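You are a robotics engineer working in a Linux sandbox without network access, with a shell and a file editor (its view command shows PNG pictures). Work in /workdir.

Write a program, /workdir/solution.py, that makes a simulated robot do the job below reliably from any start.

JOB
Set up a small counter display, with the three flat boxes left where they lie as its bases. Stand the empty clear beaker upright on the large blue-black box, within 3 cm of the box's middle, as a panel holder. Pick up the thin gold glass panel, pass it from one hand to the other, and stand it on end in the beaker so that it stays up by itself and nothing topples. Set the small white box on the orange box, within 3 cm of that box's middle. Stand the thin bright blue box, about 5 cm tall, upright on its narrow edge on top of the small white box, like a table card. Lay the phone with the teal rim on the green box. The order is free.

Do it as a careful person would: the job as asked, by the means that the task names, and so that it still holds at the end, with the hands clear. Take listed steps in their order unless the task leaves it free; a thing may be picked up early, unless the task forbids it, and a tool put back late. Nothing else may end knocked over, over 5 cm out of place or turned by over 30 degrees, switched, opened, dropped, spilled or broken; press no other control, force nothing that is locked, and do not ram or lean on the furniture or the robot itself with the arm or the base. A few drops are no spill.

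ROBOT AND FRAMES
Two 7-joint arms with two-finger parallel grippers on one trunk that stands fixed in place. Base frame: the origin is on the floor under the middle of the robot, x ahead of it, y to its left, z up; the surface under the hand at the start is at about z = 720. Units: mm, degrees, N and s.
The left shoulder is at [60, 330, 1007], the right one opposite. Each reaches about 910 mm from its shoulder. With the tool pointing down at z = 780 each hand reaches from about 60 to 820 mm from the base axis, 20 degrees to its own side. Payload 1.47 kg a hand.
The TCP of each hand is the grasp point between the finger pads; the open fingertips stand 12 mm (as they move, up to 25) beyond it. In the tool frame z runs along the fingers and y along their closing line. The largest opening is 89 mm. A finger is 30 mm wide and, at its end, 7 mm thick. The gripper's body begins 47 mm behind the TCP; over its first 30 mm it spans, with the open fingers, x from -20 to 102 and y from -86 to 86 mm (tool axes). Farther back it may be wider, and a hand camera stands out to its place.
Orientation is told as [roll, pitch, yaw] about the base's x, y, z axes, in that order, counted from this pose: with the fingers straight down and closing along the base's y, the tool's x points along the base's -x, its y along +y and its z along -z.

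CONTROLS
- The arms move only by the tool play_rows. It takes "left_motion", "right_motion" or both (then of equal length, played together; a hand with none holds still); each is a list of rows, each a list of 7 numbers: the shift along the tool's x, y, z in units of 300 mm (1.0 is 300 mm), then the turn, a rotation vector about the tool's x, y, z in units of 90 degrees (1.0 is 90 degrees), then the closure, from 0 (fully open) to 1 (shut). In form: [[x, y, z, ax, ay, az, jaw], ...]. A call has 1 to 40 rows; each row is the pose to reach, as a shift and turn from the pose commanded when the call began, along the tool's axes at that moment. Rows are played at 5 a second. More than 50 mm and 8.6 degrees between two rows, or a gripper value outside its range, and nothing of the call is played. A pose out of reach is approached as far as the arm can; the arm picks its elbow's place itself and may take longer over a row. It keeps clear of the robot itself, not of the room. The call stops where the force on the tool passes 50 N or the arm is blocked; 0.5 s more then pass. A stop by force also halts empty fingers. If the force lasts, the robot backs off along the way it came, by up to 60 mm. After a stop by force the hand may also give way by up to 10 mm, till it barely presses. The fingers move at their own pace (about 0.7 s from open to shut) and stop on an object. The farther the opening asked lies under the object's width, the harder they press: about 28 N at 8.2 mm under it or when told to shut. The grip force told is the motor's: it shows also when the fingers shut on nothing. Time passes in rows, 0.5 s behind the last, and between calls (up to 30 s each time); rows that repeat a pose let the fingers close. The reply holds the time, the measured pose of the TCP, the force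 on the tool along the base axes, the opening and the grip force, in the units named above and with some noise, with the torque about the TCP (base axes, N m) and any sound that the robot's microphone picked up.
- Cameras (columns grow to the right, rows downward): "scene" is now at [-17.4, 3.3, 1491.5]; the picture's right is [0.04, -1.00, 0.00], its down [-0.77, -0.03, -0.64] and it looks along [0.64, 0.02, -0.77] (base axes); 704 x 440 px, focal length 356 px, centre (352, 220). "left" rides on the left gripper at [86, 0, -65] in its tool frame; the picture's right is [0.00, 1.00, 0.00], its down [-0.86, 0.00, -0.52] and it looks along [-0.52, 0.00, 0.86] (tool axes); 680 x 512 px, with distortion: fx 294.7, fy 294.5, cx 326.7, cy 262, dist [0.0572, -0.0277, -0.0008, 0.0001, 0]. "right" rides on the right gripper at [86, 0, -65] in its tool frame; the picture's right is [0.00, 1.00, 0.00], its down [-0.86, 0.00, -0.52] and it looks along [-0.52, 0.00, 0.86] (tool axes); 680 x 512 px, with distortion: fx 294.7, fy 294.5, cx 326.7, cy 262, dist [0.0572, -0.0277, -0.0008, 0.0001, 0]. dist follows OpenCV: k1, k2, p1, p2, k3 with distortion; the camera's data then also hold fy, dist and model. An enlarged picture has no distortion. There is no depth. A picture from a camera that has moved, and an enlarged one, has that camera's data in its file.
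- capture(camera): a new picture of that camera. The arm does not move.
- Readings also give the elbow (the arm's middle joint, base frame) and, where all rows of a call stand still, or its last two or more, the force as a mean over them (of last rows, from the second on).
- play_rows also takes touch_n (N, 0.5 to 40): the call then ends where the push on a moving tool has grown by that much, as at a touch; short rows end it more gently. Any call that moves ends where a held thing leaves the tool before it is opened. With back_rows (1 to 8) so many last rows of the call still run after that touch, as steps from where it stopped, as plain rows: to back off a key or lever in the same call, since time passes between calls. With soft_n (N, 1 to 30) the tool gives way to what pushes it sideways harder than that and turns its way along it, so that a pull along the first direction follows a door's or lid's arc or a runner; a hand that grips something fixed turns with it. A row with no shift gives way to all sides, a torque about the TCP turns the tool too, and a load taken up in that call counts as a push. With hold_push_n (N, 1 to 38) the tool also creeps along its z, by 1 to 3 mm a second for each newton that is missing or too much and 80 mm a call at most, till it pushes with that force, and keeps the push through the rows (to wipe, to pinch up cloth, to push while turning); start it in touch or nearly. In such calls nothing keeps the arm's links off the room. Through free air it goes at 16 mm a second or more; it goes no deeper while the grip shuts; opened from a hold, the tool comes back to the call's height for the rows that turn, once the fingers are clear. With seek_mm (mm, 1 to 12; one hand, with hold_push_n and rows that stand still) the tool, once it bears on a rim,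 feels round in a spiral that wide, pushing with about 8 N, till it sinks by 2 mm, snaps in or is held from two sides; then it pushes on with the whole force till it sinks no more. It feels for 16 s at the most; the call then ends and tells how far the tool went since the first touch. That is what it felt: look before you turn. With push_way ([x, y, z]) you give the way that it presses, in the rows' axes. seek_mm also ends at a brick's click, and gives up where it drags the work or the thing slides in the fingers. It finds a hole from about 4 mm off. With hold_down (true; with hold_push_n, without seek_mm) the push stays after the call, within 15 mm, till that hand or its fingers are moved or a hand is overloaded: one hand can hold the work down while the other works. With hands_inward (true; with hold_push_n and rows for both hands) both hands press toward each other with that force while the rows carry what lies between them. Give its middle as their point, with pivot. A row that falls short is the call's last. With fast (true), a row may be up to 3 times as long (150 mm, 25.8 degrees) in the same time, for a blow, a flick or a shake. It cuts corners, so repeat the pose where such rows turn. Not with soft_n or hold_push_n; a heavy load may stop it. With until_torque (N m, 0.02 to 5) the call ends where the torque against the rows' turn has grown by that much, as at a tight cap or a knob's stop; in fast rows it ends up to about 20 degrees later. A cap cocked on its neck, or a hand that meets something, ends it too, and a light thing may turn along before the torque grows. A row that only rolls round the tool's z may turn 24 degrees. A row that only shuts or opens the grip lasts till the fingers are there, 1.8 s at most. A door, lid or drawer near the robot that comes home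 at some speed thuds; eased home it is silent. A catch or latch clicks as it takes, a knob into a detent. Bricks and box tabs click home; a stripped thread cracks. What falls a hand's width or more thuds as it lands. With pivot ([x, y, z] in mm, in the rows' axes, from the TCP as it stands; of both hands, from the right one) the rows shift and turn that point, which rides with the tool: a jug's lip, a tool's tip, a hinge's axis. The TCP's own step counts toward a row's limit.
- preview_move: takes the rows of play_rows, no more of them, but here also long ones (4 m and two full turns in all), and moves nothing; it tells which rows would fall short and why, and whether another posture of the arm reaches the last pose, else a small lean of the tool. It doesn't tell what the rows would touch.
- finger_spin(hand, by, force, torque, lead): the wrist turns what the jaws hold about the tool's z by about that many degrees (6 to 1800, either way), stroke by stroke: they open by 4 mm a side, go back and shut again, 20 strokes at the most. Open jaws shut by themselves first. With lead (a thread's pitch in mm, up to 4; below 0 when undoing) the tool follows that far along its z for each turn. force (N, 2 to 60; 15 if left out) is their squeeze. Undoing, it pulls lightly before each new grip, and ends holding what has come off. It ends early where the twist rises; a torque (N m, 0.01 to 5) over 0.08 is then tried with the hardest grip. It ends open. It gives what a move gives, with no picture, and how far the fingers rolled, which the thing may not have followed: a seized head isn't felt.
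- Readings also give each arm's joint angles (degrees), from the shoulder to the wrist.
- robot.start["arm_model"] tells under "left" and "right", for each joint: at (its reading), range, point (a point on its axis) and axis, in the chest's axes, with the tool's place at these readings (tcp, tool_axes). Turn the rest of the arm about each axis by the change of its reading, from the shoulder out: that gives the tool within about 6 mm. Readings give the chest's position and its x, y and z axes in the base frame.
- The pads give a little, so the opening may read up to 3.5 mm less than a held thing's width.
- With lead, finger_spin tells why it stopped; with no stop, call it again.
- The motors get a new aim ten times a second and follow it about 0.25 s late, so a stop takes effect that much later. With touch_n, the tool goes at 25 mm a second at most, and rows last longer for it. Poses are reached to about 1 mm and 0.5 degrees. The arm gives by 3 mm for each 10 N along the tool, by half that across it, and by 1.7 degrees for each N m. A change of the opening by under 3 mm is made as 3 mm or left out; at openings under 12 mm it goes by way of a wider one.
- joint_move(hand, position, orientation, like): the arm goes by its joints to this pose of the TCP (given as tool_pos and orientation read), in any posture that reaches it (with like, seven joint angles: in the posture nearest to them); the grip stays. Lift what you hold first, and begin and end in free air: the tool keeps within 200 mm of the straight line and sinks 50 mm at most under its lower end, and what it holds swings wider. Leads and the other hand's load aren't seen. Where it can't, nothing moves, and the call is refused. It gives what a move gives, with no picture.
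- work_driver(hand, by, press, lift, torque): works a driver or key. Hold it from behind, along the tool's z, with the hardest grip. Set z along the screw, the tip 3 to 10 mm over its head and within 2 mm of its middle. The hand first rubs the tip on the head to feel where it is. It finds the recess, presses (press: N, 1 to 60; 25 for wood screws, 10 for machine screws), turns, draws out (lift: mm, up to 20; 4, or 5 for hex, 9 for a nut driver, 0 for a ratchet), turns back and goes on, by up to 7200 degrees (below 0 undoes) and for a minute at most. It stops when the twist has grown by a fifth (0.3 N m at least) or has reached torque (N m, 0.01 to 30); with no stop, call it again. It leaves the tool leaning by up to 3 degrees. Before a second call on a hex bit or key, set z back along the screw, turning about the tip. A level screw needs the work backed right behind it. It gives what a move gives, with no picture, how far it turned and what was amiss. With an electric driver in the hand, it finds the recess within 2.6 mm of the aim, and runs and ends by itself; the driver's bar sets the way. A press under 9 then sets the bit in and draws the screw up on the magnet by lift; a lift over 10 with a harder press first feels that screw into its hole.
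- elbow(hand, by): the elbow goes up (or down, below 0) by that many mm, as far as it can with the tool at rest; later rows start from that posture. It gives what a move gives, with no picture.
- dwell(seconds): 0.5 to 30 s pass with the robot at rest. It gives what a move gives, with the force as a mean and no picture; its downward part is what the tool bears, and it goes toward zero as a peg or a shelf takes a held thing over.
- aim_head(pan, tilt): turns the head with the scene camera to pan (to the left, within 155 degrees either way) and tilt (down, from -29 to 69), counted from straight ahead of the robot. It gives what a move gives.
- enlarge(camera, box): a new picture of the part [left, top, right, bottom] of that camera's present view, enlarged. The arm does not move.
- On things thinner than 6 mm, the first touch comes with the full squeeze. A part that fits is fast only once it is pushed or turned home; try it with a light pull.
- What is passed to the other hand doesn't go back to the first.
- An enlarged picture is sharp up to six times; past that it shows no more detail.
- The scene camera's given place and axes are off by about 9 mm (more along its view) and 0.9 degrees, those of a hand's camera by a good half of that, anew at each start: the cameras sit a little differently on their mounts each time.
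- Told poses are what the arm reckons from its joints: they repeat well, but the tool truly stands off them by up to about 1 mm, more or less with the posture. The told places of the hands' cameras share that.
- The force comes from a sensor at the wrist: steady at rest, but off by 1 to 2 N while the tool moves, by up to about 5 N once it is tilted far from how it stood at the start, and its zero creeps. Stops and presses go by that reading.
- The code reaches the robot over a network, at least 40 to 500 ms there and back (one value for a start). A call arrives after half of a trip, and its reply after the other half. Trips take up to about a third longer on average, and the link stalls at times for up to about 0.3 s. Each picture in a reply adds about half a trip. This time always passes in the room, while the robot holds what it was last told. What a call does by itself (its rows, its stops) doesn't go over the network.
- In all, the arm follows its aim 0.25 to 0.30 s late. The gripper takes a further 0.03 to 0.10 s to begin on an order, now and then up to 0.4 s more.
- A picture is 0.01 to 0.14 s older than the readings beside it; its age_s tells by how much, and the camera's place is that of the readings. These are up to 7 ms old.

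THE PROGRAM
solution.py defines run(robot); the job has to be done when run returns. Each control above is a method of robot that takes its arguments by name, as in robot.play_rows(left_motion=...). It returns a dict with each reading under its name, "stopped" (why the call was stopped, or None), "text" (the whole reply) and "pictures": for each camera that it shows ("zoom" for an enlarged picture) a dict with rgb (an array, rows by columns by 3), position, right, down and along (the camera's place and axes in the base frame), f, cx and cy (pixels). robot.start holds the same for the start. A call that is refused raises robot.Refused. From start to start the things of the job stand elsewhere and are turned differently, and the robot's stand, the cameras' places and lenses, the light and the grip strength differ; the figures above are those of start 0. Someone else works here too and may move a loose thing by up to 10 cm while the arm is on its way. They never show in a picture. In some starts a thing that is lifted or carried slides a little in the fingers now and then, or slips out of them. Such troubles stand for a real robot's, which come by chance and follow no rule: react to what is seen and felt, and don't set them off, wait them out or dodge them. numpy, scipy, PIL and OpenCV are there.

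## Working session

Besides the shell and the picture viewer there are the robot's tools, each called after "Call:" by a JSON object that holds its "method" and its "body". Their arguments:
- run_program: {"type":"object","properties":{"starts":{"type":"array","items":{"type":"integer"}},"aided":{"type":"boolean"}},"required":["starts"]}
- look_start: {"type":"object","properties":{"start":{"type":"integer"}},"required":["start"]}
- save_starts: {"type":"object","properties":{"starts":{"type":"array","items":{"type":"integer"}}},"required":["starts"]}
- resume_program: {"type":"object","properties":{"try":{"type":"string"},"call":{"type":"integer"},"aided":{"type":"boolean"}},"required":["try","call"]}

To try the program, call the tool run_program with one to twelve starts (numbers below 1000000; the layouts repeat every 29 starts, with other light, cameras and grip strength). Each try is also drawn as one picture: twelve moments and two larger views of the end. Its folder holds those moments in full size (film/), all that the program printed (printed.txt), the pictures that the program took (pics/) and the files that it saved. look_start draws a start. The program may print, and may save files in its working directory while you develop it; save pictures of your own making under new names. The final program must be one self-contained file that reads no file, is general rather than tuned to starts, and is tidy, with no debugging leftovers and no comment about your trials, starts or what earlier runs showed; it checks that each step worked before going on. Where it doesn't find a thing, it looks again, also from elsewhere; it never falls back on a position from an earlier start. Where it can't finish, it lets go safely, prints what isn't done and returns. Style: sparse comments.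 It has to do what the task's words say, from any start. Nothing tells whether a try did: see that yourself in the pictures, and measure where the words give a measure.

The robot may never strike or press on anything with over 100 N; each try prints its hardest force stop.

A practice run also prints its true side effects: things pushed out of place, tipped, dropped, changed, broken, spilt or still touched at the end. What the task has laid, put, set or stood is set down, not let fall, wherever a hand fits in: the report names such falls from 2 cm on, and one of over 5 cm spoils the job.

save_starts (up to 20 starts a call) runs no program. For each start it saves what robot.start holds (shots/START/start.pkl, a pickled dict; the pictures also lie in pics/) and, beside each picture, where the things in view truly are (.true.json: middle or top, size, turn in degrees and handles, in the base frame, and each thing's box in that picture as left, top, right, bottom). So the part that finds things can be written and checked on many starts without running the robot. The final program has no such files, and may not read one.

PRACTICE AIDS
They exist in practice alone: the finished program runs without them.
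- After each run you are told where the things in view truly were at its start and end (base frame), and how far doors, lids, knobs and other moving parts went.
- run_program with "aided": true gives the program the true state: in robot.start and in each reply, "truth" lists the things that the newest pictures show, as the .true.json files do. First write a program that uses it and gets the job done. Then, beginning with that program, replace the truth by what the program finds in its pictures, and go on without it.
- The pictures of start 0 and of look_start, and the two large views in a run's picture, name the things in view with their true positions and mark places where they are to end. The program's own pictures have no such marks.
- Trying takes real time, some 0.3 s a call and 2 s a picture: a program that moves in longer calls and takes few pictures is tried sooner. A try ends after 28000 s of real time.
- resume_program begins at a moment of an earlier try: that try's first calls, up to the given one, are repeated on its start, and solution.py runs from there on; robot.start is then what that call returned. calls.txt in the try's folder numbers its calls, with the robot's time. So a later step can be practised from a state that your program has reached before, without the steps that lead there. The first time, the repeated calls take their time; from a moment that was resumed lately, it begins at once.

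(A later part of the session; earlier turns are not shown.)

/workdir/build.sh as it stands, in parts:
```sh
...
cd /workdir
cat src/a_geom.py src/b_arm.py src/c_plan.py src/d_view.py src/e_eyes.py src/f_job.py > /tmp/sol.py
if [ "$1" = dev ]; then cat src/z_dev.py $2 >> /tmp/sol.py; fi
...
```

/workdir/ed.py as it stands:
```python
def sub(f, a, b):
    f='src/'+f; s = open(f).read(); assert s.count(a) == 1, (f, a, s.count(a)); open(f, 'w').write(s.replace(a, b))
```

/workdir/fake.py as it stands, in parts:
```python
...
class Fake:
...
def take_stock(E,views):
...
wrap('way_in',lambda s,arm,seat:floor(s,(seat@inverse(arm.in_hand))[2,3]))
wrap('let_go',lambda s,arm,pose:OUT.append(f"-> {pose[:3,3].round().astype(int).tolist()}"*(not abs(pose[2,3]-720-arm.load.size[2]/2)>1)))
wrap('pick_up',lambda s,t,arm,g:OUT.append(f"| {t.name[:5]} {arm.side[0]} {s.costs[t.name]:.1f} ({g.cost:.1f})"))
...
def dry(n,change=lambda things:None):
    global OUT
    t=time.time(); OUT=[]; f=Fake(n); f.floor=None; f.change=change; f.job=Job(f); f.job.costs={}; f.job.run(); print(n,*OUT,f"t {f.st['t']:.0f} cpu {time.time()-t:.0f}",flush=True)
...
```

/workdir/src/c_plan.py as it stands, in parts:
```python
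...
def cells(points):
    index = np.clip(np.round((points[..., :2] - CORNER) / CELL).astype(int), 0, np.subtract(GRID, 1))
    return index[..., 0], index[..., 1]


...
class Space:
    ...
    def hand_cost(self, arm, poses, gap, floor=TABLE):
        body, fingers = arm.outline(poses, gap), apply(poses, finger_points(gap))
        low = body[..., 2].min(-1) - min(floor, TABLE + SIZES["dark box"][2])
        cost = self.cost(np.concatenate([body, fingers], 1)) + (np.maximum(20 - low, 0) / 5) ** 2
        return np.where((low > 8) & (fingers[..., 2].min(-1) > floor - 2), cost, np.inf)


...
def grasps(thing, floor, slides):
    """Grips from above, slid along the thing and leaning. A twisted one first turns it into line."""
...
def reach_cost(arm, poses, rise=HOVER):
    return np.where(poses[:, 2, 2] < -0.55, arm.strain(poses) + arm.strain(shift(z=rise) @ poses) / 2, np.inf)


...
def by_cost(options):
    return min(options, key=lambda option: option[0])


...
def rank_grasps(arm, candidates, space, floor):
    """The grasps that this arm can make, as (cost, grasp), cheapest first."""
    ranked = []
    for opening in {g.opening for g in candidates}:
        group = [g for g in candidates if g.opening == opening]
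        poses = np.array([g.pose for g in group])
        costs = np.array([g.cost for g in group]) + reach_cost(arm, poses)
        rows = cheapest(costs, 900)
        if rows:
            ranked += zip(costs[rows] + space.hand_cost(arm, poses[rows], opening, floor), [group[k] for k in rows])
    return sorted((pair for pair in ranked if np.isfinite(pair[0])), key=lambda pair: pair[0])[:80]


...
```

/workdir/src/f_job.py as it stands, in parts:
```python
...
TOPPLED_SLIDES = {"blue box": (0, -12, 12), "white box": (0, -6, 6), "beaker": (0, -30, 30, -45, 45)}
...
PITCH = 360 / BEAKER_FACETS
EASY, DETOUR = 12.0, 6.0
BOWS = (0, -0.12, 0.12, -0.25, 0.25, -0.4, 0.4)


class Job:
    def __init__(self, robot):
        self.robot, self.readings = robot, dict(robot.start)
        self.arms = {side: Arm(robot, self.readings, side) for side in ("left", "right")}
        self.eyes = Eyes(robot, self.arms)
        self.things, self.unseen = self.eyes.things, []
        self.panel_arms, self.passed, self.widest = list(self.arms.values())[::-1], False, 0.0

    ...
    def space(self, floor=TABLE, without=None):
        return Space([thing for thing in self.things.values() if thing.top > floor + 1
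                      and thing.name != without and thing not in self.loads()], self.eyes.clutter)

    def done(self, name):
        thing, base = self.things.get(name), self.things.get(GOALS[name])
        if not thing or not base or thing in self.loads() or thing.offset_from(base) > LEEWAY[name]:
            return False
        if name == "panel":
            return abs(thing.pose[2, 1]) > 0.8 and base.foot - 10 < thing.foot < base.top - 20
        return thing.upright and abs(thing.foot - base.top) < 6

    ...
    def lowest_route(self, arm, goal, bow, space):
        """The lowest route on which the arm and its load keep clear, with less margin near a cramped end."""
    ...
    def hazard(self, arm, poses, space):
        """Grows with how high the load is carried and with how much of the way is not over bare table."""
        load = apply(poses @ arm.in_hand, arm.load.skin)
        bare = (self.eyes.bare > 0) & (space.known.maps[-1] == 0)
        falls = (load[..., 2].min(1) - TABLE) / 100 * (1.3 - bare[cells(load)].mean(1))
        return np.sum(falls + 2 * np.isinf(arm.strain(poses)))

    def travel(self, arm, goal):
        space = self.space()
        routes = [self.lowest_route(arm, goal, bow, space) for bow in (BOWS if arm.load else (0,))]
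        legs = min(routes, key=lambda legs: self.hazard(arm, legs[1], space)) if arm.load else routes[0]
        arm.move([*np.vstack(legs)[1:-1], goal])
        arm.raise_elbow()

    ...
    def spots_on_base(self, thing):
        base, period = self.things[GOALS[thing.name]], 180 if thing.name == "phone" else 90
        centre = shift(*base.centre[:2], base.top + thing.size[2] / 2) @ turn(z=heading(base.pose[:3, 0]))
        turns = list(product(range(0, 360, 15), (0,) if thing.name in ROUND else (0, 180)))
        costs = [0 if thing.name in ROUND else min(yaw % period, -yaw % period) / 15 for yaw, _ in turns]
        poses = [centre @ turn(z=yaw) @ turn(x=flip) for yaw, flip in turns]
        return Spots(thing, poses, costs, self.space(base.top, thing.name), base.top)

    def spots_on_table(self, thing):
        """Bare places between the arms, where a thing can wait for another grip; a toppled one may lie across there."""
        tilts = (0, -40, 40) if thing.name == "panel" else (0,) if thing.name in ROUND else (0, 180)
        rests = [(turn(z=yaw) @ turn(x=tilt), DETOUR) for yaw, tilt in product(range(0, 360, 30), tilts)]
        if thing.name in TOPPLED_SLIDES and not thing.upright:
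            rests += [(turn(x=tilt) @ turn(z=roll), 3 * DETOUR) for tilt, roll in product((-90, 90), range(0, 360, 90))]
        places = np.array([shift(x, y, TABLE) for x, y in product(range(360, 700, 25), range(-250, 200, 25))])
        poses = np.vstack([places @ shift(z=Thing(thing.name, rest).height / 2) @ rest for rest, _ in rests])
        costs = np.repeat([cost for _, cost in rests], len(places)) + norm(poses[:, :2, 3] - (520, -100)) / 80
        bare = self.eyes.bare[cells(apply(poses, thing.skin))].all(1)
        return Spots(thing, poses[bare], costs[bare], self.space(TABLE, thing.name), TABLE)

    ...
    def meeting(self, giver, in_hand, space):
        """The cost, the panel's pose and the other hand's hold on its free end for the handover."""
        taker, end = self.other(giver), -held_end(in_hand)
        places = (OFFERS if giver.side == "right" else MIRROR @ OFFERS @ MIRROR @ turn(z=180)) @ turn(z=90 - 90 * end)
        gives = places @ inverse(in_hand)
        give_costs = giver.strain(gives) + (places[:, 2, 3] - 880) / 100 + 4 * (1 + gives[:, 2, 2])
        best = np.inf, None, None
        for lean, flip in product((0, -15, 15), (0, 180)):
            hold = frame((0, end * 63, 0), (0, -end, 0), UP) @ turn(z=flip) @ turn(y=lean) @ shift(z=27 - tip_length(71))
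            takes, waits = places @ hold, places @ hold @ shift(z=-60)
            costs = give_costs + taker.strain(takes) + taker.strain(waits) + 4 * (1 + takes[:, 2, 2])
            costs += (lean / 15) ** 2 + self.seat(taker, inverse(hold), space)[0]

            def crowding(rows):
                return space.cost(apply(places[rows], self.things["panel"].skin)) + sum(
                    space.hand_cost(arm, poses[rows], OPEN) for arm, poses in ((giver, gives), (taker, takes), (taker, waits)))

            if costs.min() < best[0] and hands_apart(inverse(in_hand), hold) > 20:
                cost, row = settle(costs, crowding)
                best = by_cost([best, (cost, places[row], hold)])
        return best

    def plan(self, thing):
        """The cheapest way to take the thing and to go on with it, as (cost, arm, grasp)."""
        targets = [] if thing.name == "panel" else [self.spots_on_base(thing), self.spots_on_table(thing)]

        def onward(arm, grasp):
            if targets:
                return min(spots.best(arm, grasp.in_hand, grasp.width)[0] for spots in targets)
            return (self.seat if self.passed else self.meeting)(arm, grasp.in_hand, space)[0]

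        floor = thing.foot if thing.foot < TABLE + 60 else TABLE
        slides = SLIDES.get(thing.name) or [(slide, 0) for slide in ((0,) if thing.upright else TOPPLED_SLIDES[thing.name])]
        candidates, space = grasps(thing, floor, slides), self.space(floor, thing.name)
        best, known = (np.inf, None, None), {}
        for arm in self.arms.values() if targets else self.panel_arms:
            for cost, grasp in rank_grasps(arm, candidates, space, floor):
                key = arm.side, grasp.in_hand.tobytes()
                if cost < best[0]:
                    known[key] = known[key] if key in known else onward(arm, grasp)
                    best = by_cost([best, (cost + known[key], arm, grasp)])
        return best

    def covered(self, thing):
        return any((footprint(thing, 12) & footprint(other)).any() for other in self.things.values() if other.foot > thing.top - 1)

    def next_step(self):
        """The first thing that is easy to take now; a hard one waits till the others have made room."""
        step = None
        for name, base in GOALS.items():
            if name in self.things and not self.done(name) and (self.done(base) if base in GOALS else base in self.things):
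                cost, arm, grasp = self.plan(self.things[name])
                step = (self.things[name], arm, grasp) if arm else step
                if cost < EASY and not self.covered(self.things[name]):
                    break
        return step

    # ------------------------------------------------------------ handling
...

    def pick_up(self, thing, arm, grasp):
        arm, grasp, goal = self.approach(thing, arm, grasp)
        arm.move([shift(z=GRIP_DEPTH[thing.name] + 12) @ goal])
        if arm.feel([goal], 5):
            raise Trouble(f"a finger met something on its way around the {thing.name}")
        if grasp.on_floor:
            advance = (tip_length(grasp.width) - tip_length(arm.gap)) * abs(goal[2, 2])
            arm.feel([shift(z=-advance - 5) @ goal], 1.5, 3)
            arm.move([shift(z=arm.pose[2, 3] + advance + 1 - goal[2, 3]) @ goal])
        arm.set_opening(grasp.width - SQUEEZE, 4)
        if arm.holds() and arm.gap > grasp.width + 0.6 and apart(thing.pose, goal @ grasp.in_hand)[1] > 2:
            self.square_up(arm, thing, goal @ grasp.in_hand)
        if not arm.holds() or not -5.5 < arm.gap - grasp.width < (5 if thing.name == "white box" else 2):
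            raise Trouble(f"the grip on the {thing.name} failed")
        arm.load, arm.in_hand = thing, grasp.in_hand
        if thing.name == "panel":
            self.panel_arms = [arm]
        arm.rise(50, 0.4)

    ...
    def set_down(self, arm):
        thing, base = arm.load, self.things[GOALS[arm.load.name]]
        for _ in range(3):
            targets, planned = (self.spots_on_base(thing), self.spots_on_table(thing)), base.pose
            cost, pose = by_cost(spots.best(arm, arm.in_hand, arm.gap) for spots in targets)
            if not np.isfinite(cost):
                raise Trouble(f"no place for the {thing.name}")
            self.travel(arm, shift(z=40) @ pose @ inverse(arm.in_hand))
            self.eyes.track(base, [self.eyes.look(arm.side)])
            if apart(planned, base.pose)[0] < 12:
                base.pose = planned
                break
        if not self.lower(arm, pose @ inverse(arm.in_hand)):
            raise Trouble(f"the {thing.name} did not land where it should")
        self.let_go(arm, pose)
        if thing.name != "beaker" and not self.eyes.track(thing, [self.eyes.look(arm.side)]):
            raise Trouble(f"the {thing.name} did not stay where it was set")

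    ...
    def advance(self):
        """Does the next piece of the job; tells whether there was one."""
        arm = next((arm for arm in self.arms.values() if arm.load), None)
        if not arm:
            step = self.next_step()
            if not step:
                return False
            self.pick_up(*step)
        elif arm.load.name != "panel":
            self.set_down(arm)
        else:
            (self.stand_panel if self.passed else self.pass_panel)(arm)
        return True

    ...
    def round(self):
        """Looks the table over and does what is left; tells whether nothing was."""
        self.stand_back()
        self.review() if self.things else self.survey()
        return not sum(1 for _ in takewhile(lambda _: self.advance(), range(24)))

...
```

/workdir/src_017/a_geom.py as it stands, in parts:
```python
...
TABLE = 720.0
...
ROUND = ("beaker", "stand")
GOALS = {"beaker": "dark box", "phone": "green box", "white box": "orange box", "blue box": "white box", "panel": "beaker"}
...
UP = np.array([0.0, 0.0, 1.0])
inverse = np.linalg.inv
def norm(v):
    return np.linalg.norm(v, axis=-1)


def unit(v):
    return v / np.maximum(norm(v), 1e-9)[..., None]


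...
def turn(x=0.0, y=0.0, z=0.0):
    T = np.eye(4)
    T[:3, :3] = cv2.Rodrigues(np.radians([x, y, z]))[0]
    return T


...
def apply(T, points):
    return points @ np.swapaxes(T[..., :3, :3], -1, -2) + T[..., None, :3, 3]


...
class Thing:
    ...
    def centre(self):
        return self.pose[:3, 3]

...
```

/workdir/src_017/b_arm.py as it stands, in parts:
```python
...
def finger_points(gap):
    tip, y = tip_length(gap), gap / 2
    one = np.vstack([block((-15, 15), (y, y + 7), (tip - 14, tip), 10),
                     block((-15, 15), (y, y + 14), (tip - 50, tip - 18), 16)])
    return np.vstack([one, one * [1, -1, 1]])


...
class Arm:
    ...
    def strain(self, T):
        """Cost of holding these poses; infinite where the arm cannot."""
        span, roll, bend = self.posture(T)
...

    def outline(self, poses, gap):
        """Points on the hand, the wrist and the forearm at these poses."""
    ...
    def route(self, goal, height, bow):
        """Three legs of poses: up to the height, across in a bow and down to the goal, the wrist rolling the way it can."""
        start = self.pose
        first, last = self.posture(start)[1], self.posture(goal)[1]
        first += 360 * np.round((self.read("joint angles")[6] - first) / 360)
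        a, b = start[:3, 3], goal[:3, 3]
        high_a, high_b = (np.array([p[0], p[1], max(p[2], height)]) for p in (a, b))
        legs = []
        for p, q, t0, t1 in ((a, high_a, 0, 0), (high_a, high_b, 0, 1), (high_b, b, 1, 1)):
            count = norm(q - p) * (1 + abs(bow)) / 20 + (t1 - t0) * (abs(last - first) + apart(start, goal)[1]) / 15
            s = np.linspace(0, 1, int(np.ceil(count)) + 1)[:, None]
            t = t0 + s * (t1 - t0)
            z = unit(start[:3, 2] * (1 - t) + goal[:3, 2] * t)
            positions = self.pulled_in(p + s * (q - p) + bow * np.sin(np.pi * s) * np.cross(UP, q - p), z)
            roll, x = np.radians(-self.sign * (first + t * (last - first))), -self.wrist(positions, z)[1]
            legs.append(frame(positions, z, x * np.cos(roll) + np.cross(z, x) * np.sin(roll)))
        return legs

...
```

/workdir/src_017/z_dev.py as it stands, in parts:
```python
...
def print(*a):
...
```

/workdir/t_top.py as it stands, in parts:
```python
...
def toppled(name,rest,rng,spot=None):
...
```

```bash
cd /workdir && export OMP_NUM_THREADS=1 OPENBLAS_NUM_THREADS=1 && python3 - <<'EOF'
from ed import sub
sub('c_plan.py','''    return sorted((pair for pair in ranked if np.isfinite(pair[0])), key=lambda pair: pair[0])[:80]
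''','''    return sorted((pair for pair in ranked if np.isfinite(pair[0])), key=lambda pair: pair[0])
''')
sub('f_job.py','''        best, known = (np.inf, None, None), {}
        for arm in self.arms.values() if targets else self.panel_arms:
            for cost, grasp in rank_grasps(arm, candidates, space, floor):
                key = arm.side, grasp.in_hand.tobytes()
                if cost < best[0]:
                    known[key] = known[key] if key in known else onward(arm, grasp)
                    best = by_cost([best, (cost + known[key], arm, grasp)])
        return best
''','''        best = np.inf, None, None
        for arm in self.arms.values() if targets else self.panel_arms:
            weighed = set()
            for cost, grasp in rank_grasps(arm, candidates, space, floor):
                if cost < best[0] and grasp.in_hand.tobytes() not in weighed:
                    weighed.add(grasp.in_hand.tobytes())
                    best = by_cost([best, (cost + onward(arm, grasp), arm, grasp)])
        return best
''')
sub('f_job.py','''        step = None
        for name, base in GOALS.items():
            if name in self.things and not self.done(name) and (self.done(base) if base in GOALS else base in self.things):
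                cost, arm, grasp = self.plan(self.things[name])
                step = (self.things[name], arm, grasp) if arm else step
                if cost < EASY and not self.covered(self.things[name]):
                    break
        return step
''','''        hard = []
        for name, base in GOALS.items():
            ready = self.done(base) if base in GOALS else base in self.things
            if ready and name in self.things and not self.done(name) and self.tries[name] < MOST_TRIES:
                thing = self.things[name]
                cost, arm, grasp = self.plan(thing)
                if cost < EASY and not self.covered(thing):
                    return thing, arm, grasp
                hard += [(thing, arm, grasp)] if arm else []
        return min(reversed(hard), key=lambda step: self.tries[step[0].name], default=None)
''')
sub('f_job.py','''EASY, DETOUR = 12.0, 6.0
''','''EASY, DETOUR = 12.0, 6.0
MOST_TRIES = 8
''')
sub('f_job.py','''        self.things, self.unseen = self.eyes.things, []
''','''        self.things, self.unseen, self.tries = self.eyes.things, [], dict.fromkeys(GOALS, 0)
''')
sub('f_job.py','''    def pick_up(self, thing, arm, grasp):
''','''    def pick_up(self, thing, arm, grasp):
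        self.tries[thing.name] += 1
''')
sub('f_job.py','''        """Grows with how high the load is carried and with how much of the way is not over bare table."""
        load = apply(poses @ arm.in_hand, arm.load.skin)
        bare = (self.eyes.bare > 0) & (space.known.maps[-1] == 0)
        falls = (load[..., 2].min(1) - TABLE) / 100 * (1.3 - bare[cells(load)].mean(1))
        return np.sum(falls + 2 * np.isinf(arm.strain(poses)))
''','''        """Grows with awkward postures, with how high a load is carried and with how little of the way is over bare table."""
        hazards = 2.0 * np.isinf(arm.strain(poses)) + 0.05
        if arm.load:
            load = apply(poses @ arm.in_hand, arm.load.skin)
            bare = (self.eyes.bare > 0) & (space.known.maps[-1] == 0)
            hazards += (load[..., 2].min(1) - TABLE) / 100 * (1.3 - bare[cells(load)].mean(1))
        return hazards.sum()
''')
sub('f_job.py','''        routes = [self.lowest_route(arm, goal, bow, space) for bow in (BOWS if arm.load else (0,))]
        legs = min(routes, key=lambda legs: self.hazard(arm, legs[1], space)) if arm.load else routes[0]
''','''        legs = min((self.lowest_route(arm, goal, bow, space) for bow in BOWS), key=lambda legs: self.hazard(arm, legs[1], space))
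''')
EOF
sed -i 's/if sp>640 or abs(roll)>172 or bend<12: print(.*$/if sp>640 or abs(roll)>172 or bend<12: OUT.append("!" + "srb"[0 if sp>640 else 1 if abs(roll)>172 else 2]) if not (OUT and OUT[-1][:1]=="!") else None/' fake.py
(timeout 550 python3 t_top.py "blue box" "turn(y=90)" 0 1 2 3 4 5 6 7 > o1.txt 2>&1 &  timeout 550 python3 t_top.py "white box" "turn(y=90)" 0 1 2 3 4 5 6 7 > o2.txt 2>&1; wait); cat o1.txt o2.txt | cut -c1-330
```

```text
  at [513. 380.] 0 | beake l 0.0 (0.0)  [phone 36] | white l 0.3 (0.2)  [phone 36] [blue  19] | panel r 5.6 (0.8)  [phone 15] [blue  19] | blue  l 19.0 (0.2)  [phone 16] | blue  r 5.4 (4.4)  [phone 15] | phone l 14.6 (6.8) -> [510, -175, 724] | phone r 1.2 (0.2)  t 306 cpu 15
  at [693. 414.] 1 | beake l 0.0 (0.0)  [phone 16] | white l 0.2 (0.2)  [phone 16] | blue  l 10.1 (4.4) !b  [phone 16] | panel r 7.0 (2.3)  | phone r 10.0 (7.4)  t 251 cpu 10
  at [631. 335.] 2 | beake r 0.0 (0.0)  | phone l 2.7 (0.8)  | white l 0.9 (0.2)  | blue  l 7.0 (4.4)  [panel 14] | panel r 13.5 (5.8)  t 228 cpu 6
  at [531. 343.] 3 | beake l 0.0 (0.0)  | phone l 4.0 (2.6)  | white l 0.5 (0.2)  [blue  14] | panel r 2.8 (0.2)  [blue  14] | blue  l 13.7 (9.6)  t 239 cpu 11
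  at [643. 303.] 4 | beake l 0.0 (0.0)  [phone 33] | white l 0.2 (0.2)  [phone 33] [blue  19] | panel r 5.6 (0.8)  [phone 14] [blue  19] | blue  l 18.7 (0.0)  [phone 15] | blue  r 7.2 (4.4)  [phone 14] | phone l 14.4 (0.9) -> [560, -150, 724] | phone r 0.2 (0.2)  t 311 cpu 17
  at [698. 354.] 5 | beake r 0.0 (0.0)  | phone r 1.4 (0.8)  | white l 0.9 (0.2)  [blue  19] [panel 14] | panel r 13.5 (5.8)  [blue  19] | blue  l 18.5 (0.0)  | blue  r 7.4 (4.4)  t 272 cpu 11
  at [726. 354.] 6 | beake l 0.0 (0.0)  | phone l 1.7 (0.9)  | white l 1.3 (0.8)  [blue  14] [panel 16] | panel r 15.8 (7.2)  [blue  14] | blue  l 13.7 (5.7)  t 234 cpu 8
  at [643. 353.] 7 | beake r 0.0 (0.0)  | white l 0.2 (0.2)  [blue  18] [panel 14] | panel r 13.5 (5.8)  | phone l 8.5 (5.1)  [blue  18] | blue  l 18.1 (0.0)  | blue  r 10.1 (4.4)  t 270 cpu 10
  at [535. 321.] 0 | beake l 0.0 (0.0)  [phone 36] | white l 8.4 (3.0)  [phone 36] | blue  l 0.2 (0.2)  [phone 36] | panel r 5.6 (0.8)  [phone 15] | phone l 14.6 (6.8) -> [510, -175, 724] | phone r 1.2 (0.2)  t 257 cpu 11
  at [658. 304.] 1 | beake l 0.0 (0.0)  [phone 16] [white 18] | panel r 7.0 (2.3)  | phone r 10.0 (7.4)  [white 18] | white l 18.1 (0.0)  | white r 10.6 (3.0) -> [535, -100, 733] | white l 0.2 (0.2)  | blue  l 0.2 (0.2)  t 312 cpu 16
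  at [638. 275.] 2 | beake r 0.0 (0.0)  | phone l 2.7 (0.8)  [white 16] [panel 14] | panel r 13.5 (5.8)  [white 18] | white l 18.1 (0.0)  | white r 5.0 (3.0)  | blue  l 0.2 (0.2)  t 263 cpu 13
  at [485. 251.] 3 | beake l 0.0 (0.0)  | phone l 4.0 (2.6)  [white 19] | panel r 2.8 (0.2)  [white 19] | white l 18.6 (0.2)  | white r 9.6 (3.0) !b  | blue  l 0.8 (0.0)  t 278 cpu 14
  at [640. 235.] 4 | beake l 0.0 (0.0)  [phone 33] | white l 5.0 (3.0)  [phone 33] | blue  l 0.2 (0.2)  [phone 33] | panel r 5.6 (0.8)  [phone 14] | phone l 14.4 (0.9) -> [560, -150, 724] | phone r 0.2 (0.2)  t 262 cpu 13
  at [649. 266.] Not done: the white box is not in its place at the orange box.
Not done: the blue box is not in its place at the white box.
5 | beake r 0.0 (0.0)  | phone r 1.6 (1.6)  [white 18] [panel 14] | panel r 13.5 (5.8)  [white 18] | white l 18.3 (0.0)  [white 18] | white l 18.3 (0.0)  [white 18] | white l 18.3 (0.0)  [white 18] | white l 18.3 (0.0)  [white 18] | white l 18.3 (0.0)  [white 18] | white l 18.3 (0.0)  [white 18] | white l 18.3 (0.0)  [white 18] 
  at [766. 282.] 6 | beake l 0.0 (0.0)  | phone l 1.7 (0.9)  | white l 9.4 (4.3)  | blue  l 0.1 (0.0)  [panel 16] | panel r 15.8 (7.2)  t 226 cpu 6
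  at [649. 283.] 7 | beake r 0.0 (0.0)  [white 18] [panel 14] | panel r 13.5 (5.8)  | phone l 8.5 (5.1)  [white 18] | white l 18.1 (0.0)  | white r 8.5 (3.0) !b  | blue  l 0.0 (0.0)  t 249 cpu 10
```

```bash
cd /workdir && export OMP_NUM_THREADS=1 OPENBLAS_NUM_THREADS=1 && sed -i 's/\*(not abs(pose\[2,3\]-720-arm.load.size\[2\]\/2)>1)))/*(abs(pose[2,3]-720-Thing(arm.load.name,pose).height\/2)<1)))/' fake.py && python3 - <<'EOF'
from ed import sub
sub('b_arm.py','''            z = unit(start[:3, 2] * (1 - t) + goal[:3, 2] * t)
''','''            z = unit(start[:3, 2] * (1 - t) + goal[:3, 2] * t - 3 * abs(bow) * np.sin(np.pi * t) * UP)
''')
EOF
(timeout 550 python3 t_top.py "blue box" "turn(y=90)" 1  > o1.txt 2>&1 &  timeout 550 python3 t_top.py "white box" "turn(y=90)" 3 5 7 > o2.txt 2>&1; wait); cat o1.txt o2.txt | cut -c1-330
```

```text
  at [693. 414.] Traceback (most recent call last):
  File "/workdir/t_top.py", line 15, in <module>
    for n in map(int,sys.argv[3:]): dry(n,toppled(name,rest,np.random.default_rng(n)))
                                    ~~~^^^^^^^^^^^^^^^^^^^^^^^^^^^^^^^^^^^^^^^^^^^^^^^
  File "/workdir/fake.py", line 58, in dry
    t=time.time(); OUT=[]; f=Fake(n); f.floor=None; f.change=change; f.job=Job(f); f.job.costs={}; f.job.run(); print(n,*OUT,f"t {f.st['t']:.0f} cpu {time.time()-t:.0f}",flush=True)
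                                                                                                   ~~~~~~~~~^^
  File "<string>", line 1329, in run
  File "<string>", line 1329, in <genexpr>
  File "<string>", line 1318, in attempt
  File "<string>", line 1326, in round
  File "<string>", line 1326, in <genexpr>
  File "<string>", line 1326, in <lambda>
  File "<string>", line 1299, in advance
  File "<string>", line 1212, in set_down
  File "/workdir/fake.py", line 43, in outer
    def outer(s,*a): before(s,*a); return inner(s,*a)
                     ~~~~~~^^^^^^
  File "/workdir/fake.py", line 48, in <lambda>
    wrap('let_go',lambda s,arm,pose:OUT.append(f"-> {pose[:3,3].round().astype(int).tolist()}"*(abs(pose[2,3]-720-Thing(arm.load.name,pose).height/2)<1)))
                                               ~~~~~~~~~~~~~~~~~~~~~~~~~~~~~~~~~~~~~~~~~~~~~~~^^~~~~~~~~~~~~~~~~~~~~~~~~~~~~~~~~~~~~~~~~~~~~~~~~~~~~~~~~
TypeError: can't multiply sequence by non-int of type 'numpy.bool'
  at [485. 251.] Traceback (most recent call last):
  File "/workdir/t_top.py", line 15, in <module>
    for n in map(int,sys.argv[3:]): dry(n,toppled(name,rest,np.random.default_rng(n)))
                                    ~~~^^^^^^^^^^^^^^^^^^^^^^^^^^^^^^^^^^^^^^^^^^^^^^^
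  File "/workdir/fake.py", line 58, in dry
    t=time.time(); OUT=[]; f=Fake(n); f.floor=None; f.change=change; f.job=Job(f); f.job.costs={}; f.job.run(); print(n,*OUT,f"t {f.st['t']:.0f} cpu {time.time()-t:.0f}",flush=True)
                                                                                                   ~~~~~~~~~^^
  File "<string>", line 1329, in run
  File "<string>", line 1329, in <genexpr>
  File "<string>", line 1318, in attempt
  File "<string>", line 1326, in round
  File "<string>", line 1326, in <genexpr>
  File "<string>", line 1326, in <lambda>
  File "<string>", line 1299, in advance
  File "<string>", line 1212, in set_down
  File "/workdir/fake.py", line 43, in outer
    def outer(s,*a): before(s,*a); return inner(s,*a)
                     ~~~~~~^^^^^^
  File "/workdir/fake.py", line 48, in <lambda>
    wrap('let_go',lambda s,arm,pose:OUT.append(f"-> {pose[:3,3].round().astype(int).tolist()}"*(abs(pose[2,3]-720-Thing(arm.load.name,pose).height/2)<1)))
                                               ~~~~~~~~~~~~~~~~~~~~~~~~~~~~~~~~~~~~~~~~~~~~~~~^^~~~~~~~~~~~~~~~~~~~~~~~~~~~~~~~~~~~~~~~~~~~~~~~~~~~~~~~~
TypeError: can't multiply sequence by non-int of type 'numpy.bool'
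```

```bash
cd /workdir && export OMP_NUM_THREADS=1 OPENBLAS_NUM_THREADS=1 && sed -i 's/"\*(abs(pose\[2,3\]-720/"*bool(abs(pose[2,3]-720/' fake.py
(timeout 550 python3 t_top.py "blue box" "turn(y=90)" 1  > o1.txt 2>&1 &  timeout 550 python3 t_top.py "white box" "turn(y=90)" 3 5 7 > o2.txt 2>&1; wait); cat o1.txt o2.txt | cut -c1-330
```

```text
  at [693. 414.] 1 | beake l 0.0 (0.0)  [phone 16] | white l 0.2 (0.2)  [phone 16] | blue  l 10.1 (4.4)  [phone 16] | panel r 7.0 (2.3)  | phone r 10.0 (7.4)  t 249 cpu 10
  at [485. 251.] 3 | beake l 0.0 (0.0)  | phone l 4.0 (2.6)  [white 19] | panel r 2.8 (0.2)  [white 19] | white l 18.6 (0.2) -> [535, -125, 741] | white r 9.6 (3.0)  | blue  l 0.8 (0.0)  t 275 cpu 15
  at [649. 266.] Not done: the white box is not in its place at the orange box.
Not done: the blue box is not in its place at the white box.
5 | beake r 0.0 (0.0)  | phone r 1.6 (1.6)  [white 18] [panel 14] | panel r 13.5 (5.8)  [white 18] | white l 18.3 (0.0) -> [510, -125, 741] [white 18] | white l 18.3 (0.0) -> [510, -125, 741] [white 18] | white l 18.3 (0.0) -> [510, -125, 741] [white 18] | white l 18.3 (0.0) -> [510, -125, 741] [white 18] | white l 18.3 (0.0) ->
  at [649. 283.] 7 | beake r 0.0 (0.0)  [white 18] [panel 14] | panel r 13.5 (5.8)  | phone l 8.5 (5.1)  [white 18] | white l 18.1 (0.0) -> [510, -100, 741] | white r 8.5 (3.0)  | blue  l 0.0 (0.0)  t 247 cpu 10
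```

```bash
cd /workdir && export OMP_NUM_THREADS=1 OPENBLAS_NUM_THREADS=1 && cat > t_dbg.py <<'EOF'
from t_top import *
import fake
name,pose=sys.argv[1],eval(sys.argv[2]); n=int(sys.argv[3])
f=Fake(n); f.floor=None; f.change=lambda th:None; job=f.job=Job(f); job.costs={}; fake.OUT=[]
job.eyes.take_stock([])
t=job.things[name]; t.pose=pose
print({k:v.centre.round().tolist() for k,v in job.things.items()})
c=grasps(t,TABLE,[(s,0) for s in TOPPLED_SLIDES[name]]); print(len(c))
space=job.space(TABLE,name); sp=job.spots_on_base(t); st=job.spots_on_table(t); up=np.abs(st.poses[:,2,2])>.9; st.poses,st.costs=st.poses[up],st.costs[up]
for arm in job.arms.values():
    for g in c:
        lean=np.degrees(np.arccos(-g.pose[2,2]))
        if lean>29 and abs(g.cost-(lean/22)**2)<0.01:
            P=g.pose[None]; body=arm.outline(P,g.opening); fing=apply(P,finger_points(g.opening))
            tools=sp.poses@inverse(g.in_hand)
            if np.isfinite(reach_cost(arm,P)[0]) and np.isfinite(space.hand_cost(arm,P,g.opening)[0]): print(arm.side,g.width,round(lean),'reach',reach_cost(arm,P).round(1),'hand',space.hand_cost(arm,P,g.opening).round(1),'low',(body[...,2].min()-TABLE).round(),'camup',g.pose[2,0].round(2),'spots reach',np.isfinite(reach_cost(arm,tools)).sum(),'best',round(sp.best(arm,g.in_hand,g.width)[0],1),round(st.best(arm,g.in_hand,g.width)[0],1))
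EOF
python3 t_dbg.py "white box" "shift(510,-125,741)@turn(x=90)@turn(z=90)" 5 | grep -v "46.0 \|26.0 " | cut -c1-300 | head -5;  python3 t_dbg.py "white box" "shift(510,-125,741)@turn(x=90)@turn(z=90)" 5 | grep -v " 26.0 " | cut -c1-200 | head -40
```

```text
{'beaker': [540.0, -150.0, 778.0], 'dark box': [498.0, 2.0, 738.0], 'panel': [780.0, -50.0, 816.0], 'white box': [510.0, -125.0, 741.0], 'orange box': [522.0, 327.0, 732.0], 'blue box': [703.0, 373.0, 745.0], 'phone': [619.0, 168.0, 724.0], 'green box': [487.0, -316.0, 731.0], 'stand': [780.0, -50.0
660
{'beaker': [540.0, -150.0, 778.0], 'dark box': [498.0, 2.0, 738.0], 'panel': [780.0, -50.0, 816.0], 'white box': [510.0, -125.0, 741.0], 'orange box': [522.0, 327.0, 732.0], 'blue box': [703.0, 373.0,
660
```

```bash
cd /workdir && export OMP_NUM_THREADS=1 OPENBLAS_NUM_THREADS=1 && python3 - <<'EOF'
from ed import sub
sub('f_job.py','''self.things, self.unseen, self.tries = self.eyes.things, [], dict.fromkeys(GOALS, 0)''','''self.things, self.unseen, self.tried = self.eyes.things, [], {name: [] for name in GOALS}''')
sub('f_job.py','''self.tries[name] < MOST_TRIES''','''len(self.tried[name]) < MOST_TRIES''')
sub('f_job.py','''key=lambda step: self.tries[step[0].name]''','''key=lambda step: len(self.tried[step[0].name])''')
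sub('f_job.py','''        self.tries[thing.name] += 1
''','''        self.tried[thing.name].append(thing.centre[:2])
''')
sub('f_job.py','''        bare = self.eyes.bare[cells(apply(poses, thing.skin))].all(1)
        return Spots''','''        costs += sum(3 * (norm(poses[:, :2, 3] - place) < 120) for place in self.tried[thing.name])
        bare = self.eyes.bare[cells(apply(poses, thing.skin))].all(1)
        return Spots''')
EOF
(timeout 570 python3 t_top.py "blue box" "turn(y=90)" 8 9 10 11 12 13 14 15 16 17 18 19  > o1.txt 2>&1 &  timeout 570 python3 t_top.py "white box" "turn(x=90)" 5 8 9 10 11 12 13 14 15 16 17 18 > o2.txt 2>&1; wait); cat o1.txt o2.txt | sed -E 's/\[[a-z]+ +[0-9inf]+\]//g; s/ +/ /g; s/ \([0-9.]+\)//g' | cut -c1-250
```

```text
 at [667. 366.] 8 | beake r 0.0 | white l 0.2 | blue l 4.4 | panel r 13.5 | phone l 13.4 t 238 cpu 8
 at [702. 291.] 9 | beake r 0.0 | phone r 9.9 | white l 2.5 | panel r 11.8 | blue l 13.3 t 251 cpu 8
 at [624. 274.] 10 | beake r 0.1 | white l 0.2 | blue l 4.8 | panel r 11.5 | phone r 8.6 t 250 cpu 9
 at [687. 408.] 11 | beake l 0.0 | phone l 0.8 | white l 0.4 | panel l 7.0 | blue l 18.1 -> [510, -100, 728] | blue r 6.5 t 265 cpu 14
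 at [718. 416.] 12 | beake l 0.0 | phone r 2.3 | white l 0.2 | blue l 4.4 | panel r 5.6 t 248 cpu 10
 at [614. 428.] 13 | beake l 0.0 | phone l 3.9 | white l 0.5 | panel r 15.8 | blue l 18.3 -> [535, -100, 728] | blue l 10.5 t 256 cpu 11
 at [524. 433.] 14 | beake l 0.0 | white l 0.2 | panel r 5.6 | phone r 0.9 | blue l 18.3 -> [510, -100, 728] | blue r 5.6 t 296 cpu 14
 at [725. 363.] 15 | beake r 0.0 | phone l 2.3 | white l 0.2 | blue l 9.6 | panel r 13.5 t 241 cpu 6
 at [565. 326.] 16 | beake r 0.0 | white l 0.2 | panel r 13.5 | phone r 5.8 | blue l 13.4 t 236 cpu 7
 at [565. 337.] 17 | beake r 0.0 | phone l 1.8 | white l 0.2 | blue l 5.2 | panel r 13.5 t 224 cpu 6
 at [626. 266.] 18 | beake l 0.2 | phone l 8.1 -> [560, -125, 724] | phone r 0.2 | white l 0.2 | blue l 4.5 | panel r 4.4 t 271 cpu 8
 at [664. 286.] 19 | beake r 0.0 | phone r 1.4 | white l 0.2 | panel r 13.5 | blue l 18.5 -> [485, -125, 728] | blue r 7.4 t 286 cpu 9
 at [649. 266.] 5 | beake r 0.0 | phone r 1.6 | white l 4.8 | blue l 0.2 | panel r 13.5 t 227 cpu 6
 at [609. 249.] 8 | beake r 0.0 | white r 10.0 | blue l 0.2 | panel r 13.5 | phone l 13.4 t 231 cpu 9
 at [643. 200.] 9 | beake r 0.0 | phone r 9.9 | panel r 11.8 | white l 18.3 -> [510, -125, 743] | white r 6.0 | blue l 0.0 t 255 cpu 13
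 at [616. 155.] 10 | beake r 0.1 | white l 7.0 | blue l 0.2 | panel r 11.5 | phone r 8.6 t 235 cpu 9
 at [510. 267.] 11 | beake l 0.0 | phone l 0.8 | white l 9.2 | blue l 0.2 | panel l 7.0 t 214 cpu 8
 at [738. 264.] 12 | beake l 0.0 | phone r 2.3 | panel r 5.6 | white l 18.6 -> [510, -150, 743] | white r 5.6 | blue l 0.5 t 266 cpu 15
 at [696. 347.] 13 | beake l 0.0 | phone l 0.4 | white l 7.4 | blue l 0.2 | panel r 15.8 t 220 cpu 5
 at [597. 247.] 14 | beake l 0.0 | panel r 5.6 | phone r 0.9 | white l 18.2 -> [510, -100, 743] | white r 8.9 | blue l 0.2 t 290 cpu 15
 at [663. 226.] 15 | beake r 0.0 | phone r 3.8 | white l 6.3 | blue l 8.6 | panel r 13.5 t 225 cpu 6
 at [567. 266.] 16 | beake r 0.0 | white l 9.8 | blue l 0.2 | panel r 13.5 | phone r 5.8 t 230 cpu 7
 at [606. 175.] 17 | beake r 0.0 | phone l 1.8 | panel r 13.5 | white l 18.3 -> [510, -125, 743] | white l 18.3 -> [660, 50, 743] | white l 4.4 | blue l 0.2 t 267 cpu 14
 at [658. 138.] 18 | beake l 0.2 | phone l 6.6 -> [560, -125, 724] | phone r 0.2 | white r 4.2 | blue l 0.2 | panel r 4.4 t 276 cpu 10
```

```bash
cd /workdir && export OMP_NUM_THREADS=1 OPENBLAS_NUM_THREADS=1 && cat > t_top2.py <<'EOF'
from t_top import *
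import fake
# panel on the table: argv1 = none / right / left (hand that holds the right to touch it), passed flag
mode=sys.argv[1]
for n in map(int,sys.argv[2:]):
    ch=toppled('panel',np.eye(4),np.random.default_rng(n))
    def change(things):
        ch(things)
    _run=Job.run
    def run_(s):
        if mode=='before': s.panel_arms=[s.arms['right']]
        if mode=='after': s.panel_arms,s.passed=[s.arms['left']],True
        _run(s)
    Job.run=run_; dry(n,change); Job.run=_run
EOF
(timeout 570 python3 t_top2.py before 0 1 2 3 4 5 6 7 > o1.txt 2>&1 &  timeout 570 python3 t_top2.py after 0 1 2 3 4 5 6 7 > o2.txt 2>&1; wait); cat o1.txt o2.txt | sed -E 's/\[[a-z]+ +[0-9]+\]//g; s/ +/ /g; s/ \([0-9.]+\)//g' | cut -c1-250
```

```text
 at [621. -43.] 0 | beake l 0.0 | phone r 6.3 | white l 0.3 | blue l 0.2 | panel r 4.6 t 236 cpu 4
 at [578. 11.] 1 | beake l 0.0 | phone r 10.0 | white l 0.2 | blue l 0.2 | panel r 2.1 t 247 cpu 4
 at [661. 13.] 2 | beake r 0.0 | phone l 2.0 | white l 0.2 | blue l 0.2 | panel r 2.3 t 233 cpu 4
 at [545. 3.] 3 | beake l 0.0 | phone l 4.0 | white l 0.5 | blue l 0.8 | panel r 2.3 t 234 cpu 5
 at [595. -48.] 4 | beake l 0.0 | phone r 11.7 | white l 0.2 | blue l 0.2 | panel r 2.6 t 251 cpu 4
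 at [671. -29.] Not done: the panel is not in its place at the beaker.
5 | beake r 0.0 | phone r 1.4 | white l 1.0 | blue l 0.2 [panel inf] [panel inf] t 166 cpu 3
 at [728. -68.] 6 | beake l 0.0 | phone l 0.2 | white l 1.3 | blue l 0.1 | panel r 4.3 t 234 cpu 4
 at [690. 1.] 7 | beake r 0.0 | phone l 8.7 | white l 0.2 | blue l 0.0 | panel r 16.1 t 242 cpu 4
 at [621. -43.] Not done: the panel is not in its place at the beaker.
0 | beake l 0.0 | phone r 6.3 | white l 0.3 | blue l 0.2 [panel inf] [panel inf] t 165 cpu 3
 at [578. 11.] Not done: the panel is not in its place at the beaker.
1 | beake l 0.0 | phone r 10.0 | white l 0.2 | blue l 0.2 [panel inf] [panel inf] t 175 cpu 3
 at [661. 13.] Not done: the panel is not in its place at the beaker.
2 | beake r 0.0 | phone l 2.0 | white l 0.2 | blue l 0.2 [panel inf] [panel inf] t 160 cpu 3
 at [545. 3.] 3 | beake l 0.0 | phone l 4.0 | white l 0.5 | blue l 0.8 | panel l 4.7 t 204 cpu 4
 at [595. -48.] Not done: the panel is not in its place at the beaker.
4 | beake l 0.0 | phone r 11.7 | white l 0.2 | blue l 0.2 [panel inf] [panel inf] t 181 cpu 3
 at [671. -29.] Not done: the panel is not in its place at the beaker.
5 | beake r 0.0 | phone r 1.4 | white l 1.0 | blue l 0.2 [panel inf] [panel inf] t 166 cpu 3
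 at [728. -68.] Not done: the panel is not in its place at the beaker.
6 | beake l 0.0 | phone l 0.2 | white l 1.3 | blue l 0.1 [panel inf] [panel inf] t 164 cpu 2
 at [690. 1.] 7 | beake r 0.0 | phone l 8.7 | white l 0.2 | blue l 0.0 | panel l 8.6 t 207 cpu 3
```

```bash
cd /workdir && export OMP_NUM_THREADS=1 OPENBLAS_NUM_THREADS=1 && python3 - <<'EOF'
from ed import sub
sub('f_job.py','''        tilts = (0, -40, 40) if thing.name == "panel" else (0,) if thing.name in ROUND else (0, 180)
        rests = [(turn(z=yaw) @ turn(x=tilt), DETOUR) for yaw, tilt in product(range(0, 360, 30), tilts)]
        if thing.name in TOPPLED_SLIDES and not thing.upright:
''','''        yaws = range(0, 360, 30)
        rests = [(turn(z=yaw) @ turn(x=flip), DETOUR) for yaw, flip in product(yaws, (0,) if thing.name in ROUND else (0, 180))]
        if thing.name == "panel":
            rests = [(rest @ turn(x=tilt), cost + 4 * abs(rest[0, 1]) + abs(tilt) / 2)
                     for (rest, cost), tilt in product(rests, (0, -40, 40))]
        elif thing.name in TOPPLED_SLIDES and not thing.upright:
''')
sub('f_job.py','''    def plan(self, thing):
        """The cheapest way to take the thing and to go on with it, as (cost, arm, grasp)."""
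        targets = [] if thing.name == "panel" else [self.spots_on_base(thing), self.spots_on_table(thing)]

        def onward(arm, grasp):
            if targets:
                return min(spots.best(arm, grasp.in_hand, grasp.width)[0] for spots in targets)
            return (self.seat if self.passed else self.meeting)(arm, grasp.in_hand, space)[0]

        floor = thing.foot if thing.foot < TABLE + 60 else TABLE
''','''    def places(self, thing):
        return [self.spots_on_table(thing)] + ([] if thing.name == "panel" else [self.spots_on_base(thing)])

    def panel_cost(self, arm, in_hand, space):
        return (self.seat if self.passed else self.meeting)(arm, in_hand, space)[0]

    def plan(self, thing):
        """The cheapest way to take the thing and to go on with it, as (cost, arm, grasp)."""
        low, panel = thing.foot < TABLE + 60, thing.name == "panel"
        floor, places = thing.foot if low else TABLE, self.places(thing) if low or not panel else []

        def onward(arm, grasp):
            return min([spots.best(arm, grasp.in_hand, grasp.width)[0] for spots in places] +
                       [self.panel_cost(arm, grasp.in_hand, space) if panel else np.inf])

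''')
sub('f_job.py','''        for arm in self.arms.values() if targets else self.panel_arms:''','''        for arm in self.panel_arms if panel else self.arms.values():''')
sub('f_job.py','''            targets, planned = (self.spots_on_base(thing), self.spots_on_table(thing)), base.pose
            cost, pose = by_cost(spots.best(arm, arm.in_hand, arm.gap) for spots in targets)
''','''            planned = base.pose
            cost, pose = by_cost(spots.best(arm, arm.in_hand, arm.gap) for spots in self.places(thing))
''')
sub('f_job.py','''        elif arm.load.name != "panel":
            self.set_down(arm)
        else:
            (self.stand_panel if self.passed else self.pass_panel)(arm)
''','''        elif arm.load.name == "panel" and np.isfinite(self.panel_cost(arm, arm.in_hand, self.space())):
            (self.stand_panel if self.passed else self.pass_panel)(arm)
        else:
            self.set_down(arm)
''')
EOF
(timeout 570 python3 t_top2.py before 5 8 9 10 11 12 13 14 > o1.txt 2>&1 &  timeout 570 python3 t_top2.py after 0 1 2 3 4 5 6 7 > o2.txt 2>&1; wait); cat o1.txt o2.txt | sed -E 's/\[[a-z]+ +[0-9]+\]//g; s/ +/ /g; s/ \([0-9.]+\)//g' | cut -c1-250
```

```text
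 at [671. -29.] Not done: the panel is not in its place at the beaker.
5 | beake r 0.0 | phone r 1.4 | white l 1.0 | blue l 0.2 [panel inf] [panel inf] t 166 cpu 3
 at [646. -70.] 8 | beake r 0.0 | white l 0.9 | blue l 0.2 | panel r 2.1 | phone l 13.4 t 239 cpu 7
 at [678. -90.] 9 | beake r 0.0 | phone r 9.9 | white l 2.5 | blue l 0.0 | panel r 2.1 t 240 cpu 4
 at [ 627. -161.] 10 | beake r 0.1 | phone r 0.8 | white l 0.2 | blue l 0.2 | panel r 2.3 t 241 cpu 6
 at [579. 33.] 11 | beake l 0.0 | phone l 0.8 | white l 0.4 | blue l 0.2 | panel r 3.0 t 215 cpu 5
 at [631. 24.] 12 | beake l 0.0 | phone r 2.3 | white l 0.2 | blue l 0.8 | panel r 10.2 t 251 cpu 5
 at [693. 44.] 13 | beake l 0.0 | phone l 3.9 | white l 0.5 | blue l 0.2 | panel r 11.2 t 215 cpu 5
 at [508. 26.] 14 | beake l 0.0 | phone r 0.9 | white l 0.2 | blue l 0.2 | panel r 2.6 t 246 cpu 5
 at [621. -43.] 0 | beake l 0.0 | phone r 6.3 | white l 0.3 | blue l 0.2 | panel l 11.7 -> [410, -175, 721] | panel l 7.1 -> [560, -175, 721] | panel l 7.1 -> [660, 75, 721] | panel l 3.9 t 275 cpu 11
 at [578. 11.] 1 | beake l 0.0 | phone r 10.0 | white l 0.2 | blue l 0.2 | panel l 6.1 -> [510, -100, 721] | panel l 6.1 -> [385, -125, 721] | panel l 7.7 -> [510, -100, 721] | panel l 7.8 t 292 cpu 14
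 at [661. 13.] 2 | beake r 0.0 | phone l 2.0 | white l 0.2 | blue l 0.2 | panel l 6.3 -> [510, -125, 721] | panel l 6.3 -> [510, -125, 721] | panel l 8.7 -> [635, -125, 721] | panel l 3.9 t 276 cpu 12
 at [545. 3.] 3 | beake l 0.0 | phone l 4.0 | white l 0.5 | blue l 0.8 | panel l 4.7 t 204 cpu 6
 at [595. -48.] 4 | beake l 0.0 | phone r 11.7 | white l 0.2 | blue l 0.2 | panel l 7.5 -> [535, -200, 721] | panel l 7.1 -> [410, -175, 721] | panel l 7.7 -> [660, 75, 721] | panel l 4.2 t 304 cpu 14
 at [671. -29.] Not done: the panel is not in its place at the beaker.
5 | beake r 0.0 | phone r 1.4 | white l 1.0 | blue l 0.2 [panel inf] [panel inf] t 166 cpu 4
 at [728. -68.] 6 | beake l 0.0 | phone l 0.2 | white l 1.3 | blue l 0.1 | panel l 9.5 -> [585, -100, 721] | panel l 6.6 -> [485, -25, 721] | panel l 7.0 -> [585, -100, 721] | panel l 9.8 -> [485, -25, 721] | panel l 9.2 t 321 cpu 16
 at [690. 1.] 7 | beake r 0.0 | phone l 8.7 | white l 0.2 | blue l 0.0 | panel l 8.6 t 207 cpu 5
```

```bash
cd /workdir && export OMP_NUM_THREADS=1 OPENBLAS_NUM_THREADS=1 && python3 - <<'EOF'
from ed import sub
sub('f_job.py','''cost + 4 * abs(rest[0, 1]) + abs(tilt) / 2)''','''3 * cost + 4 * abs(rest[0, 1]) + abs(tilt) / 2)''')
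sub('f_job.py','''        costs += sum(3 * (norm(poses[:, :2, 3] - place) < 120) for place in self.tried[thing.name])''','''        costs += sum(3 + 3 * (norm(poses[:, :2, 3] - place) < 120) for place in self.tried[thing.name])''')
EOF
(timeout 570 python3 t_top2.py after 8 9 10 11 12 13 14 15 > o1.txt 2>&1 &  timeout 570 python3 t_top2.py after 0 1 2 3 4  6 7 > o2.txt 2>&1; wait); cat o1.txt o2.txt | sed -E 's/\[[a-z]+ +[0-9]+\]//g; s/ +/ /g; s/ \([0-9.]+\)//g' | cut -c1-250
```

```text
 at [646. -70.] 8 | beake r 0.0 | white l 0.9 | blue l 0.2 | panel l 7.5 | phone l 13.4 t 208 cpu 7
 at [678. -90.] 9 | beake r 0.0 | phone r 9.9 | white l 2.5 | blue l 0.0 | panel l 19.2 -> [535, -175, 721] | panel l 21.8 -> [485, -150, 721] | panel l 15.3 t 260 cpu 10
 at [ 627. -161.] 10 | beake r 0.1 | phone r 0.8 | white l 0.2 | blue l 0.2 | panel l 33.1 -> [685, 75, 721] | panel l 4.2 t 236 cpu 8
 at [579. 33.] 11 | beake l 0.0 | phone l 0.8 | white l 0.4 | blue l 0.2 | panel l 18.5 -> [510, -100, 721] | panel l 21.1 -> [510, -100, 721] | panel l 26.1 -> [635, -125, 721] | panel l 29.6 -> [660, 125, 721] | panel l 4.2 t 289 cpu 17
 at [631. 24.] 12 | beake l 0.0 | phone r 2.3 | white l 0.2 | blue l 0.8 | panel l 29.0 -> [410, -125, 721] | panel l 9.7 t 254 cpu 9
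 at [693. 44.] 13 | beake l 0.0 | phone l 3.9 | white l 0.5 | blue l 0.2 | panel l 12.7 t 194 cpu 5
 at [508. 26.] 14 | beake l 0.0 | phone r 0.9 | white l 0.2 | blue l 0.2 | panel l 3.9 t 213 cpu 6
 at [656. -46.] 15 | beake r 0.0 | phone l 2.3 | white l 0.2 | blue l 8.6 | panel l 19.4 -> [585, -175, 721] | panel l 8.2 t 245 cpu 7
 at [621. -43.] 0 | beake l 0.0 | phone r 6.3 | white l 0.3 | blue l 0.2 | panel l 23.7 -> [410, -175, 721] | panel l 10.6 t 234 cpu 8
 at [578. 11.] 1 | beake l 0.0 | phone r 10.0 | white l 0.2 | blue l 0.2 | panel l 18.1 -> [510, -100, 721] | panel l 7.8 t 249 cpu 9
 at [661. 13.] 2 | beake r 0.0 | phone l 2.0 | white l 0.2 | blue l 0.2 | panel l 18.3 -> [510, -125, 721] | panel l 21.3 -> [510, -125, 721] | panel l 26.7 -> [635, -125, 721] | panel l 3.9 t 263 cpu 13
 at [545. 3.] 3 | beake l 0.0 | phone l 4.0 | white l 0.5 | blue l 0.8 | panel l 4.7 t 204 cpu 6
 at [595. -48.] 4 | beake l 0.0 | phone r 11.7 | white l 0.2 | blue l 0.2 | panel l 19.5 -> [535, -200, 721] | panel l 18.7 t 252 cpu 9
 at [728. -68.] 6 | beake l 0.0 | phone l 0.2 | white l 1.3 | blue l 0.1 | panel l 21.5 -> [585, -100, 721] | panel l 12.2 t 230 cpu 7
 at [690. 1.] 7 | beake r 0.0 | phone l 8.7 | white l 0.2 | blue l 0.0 | panel l 8.6 t 207 cpu 5
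```

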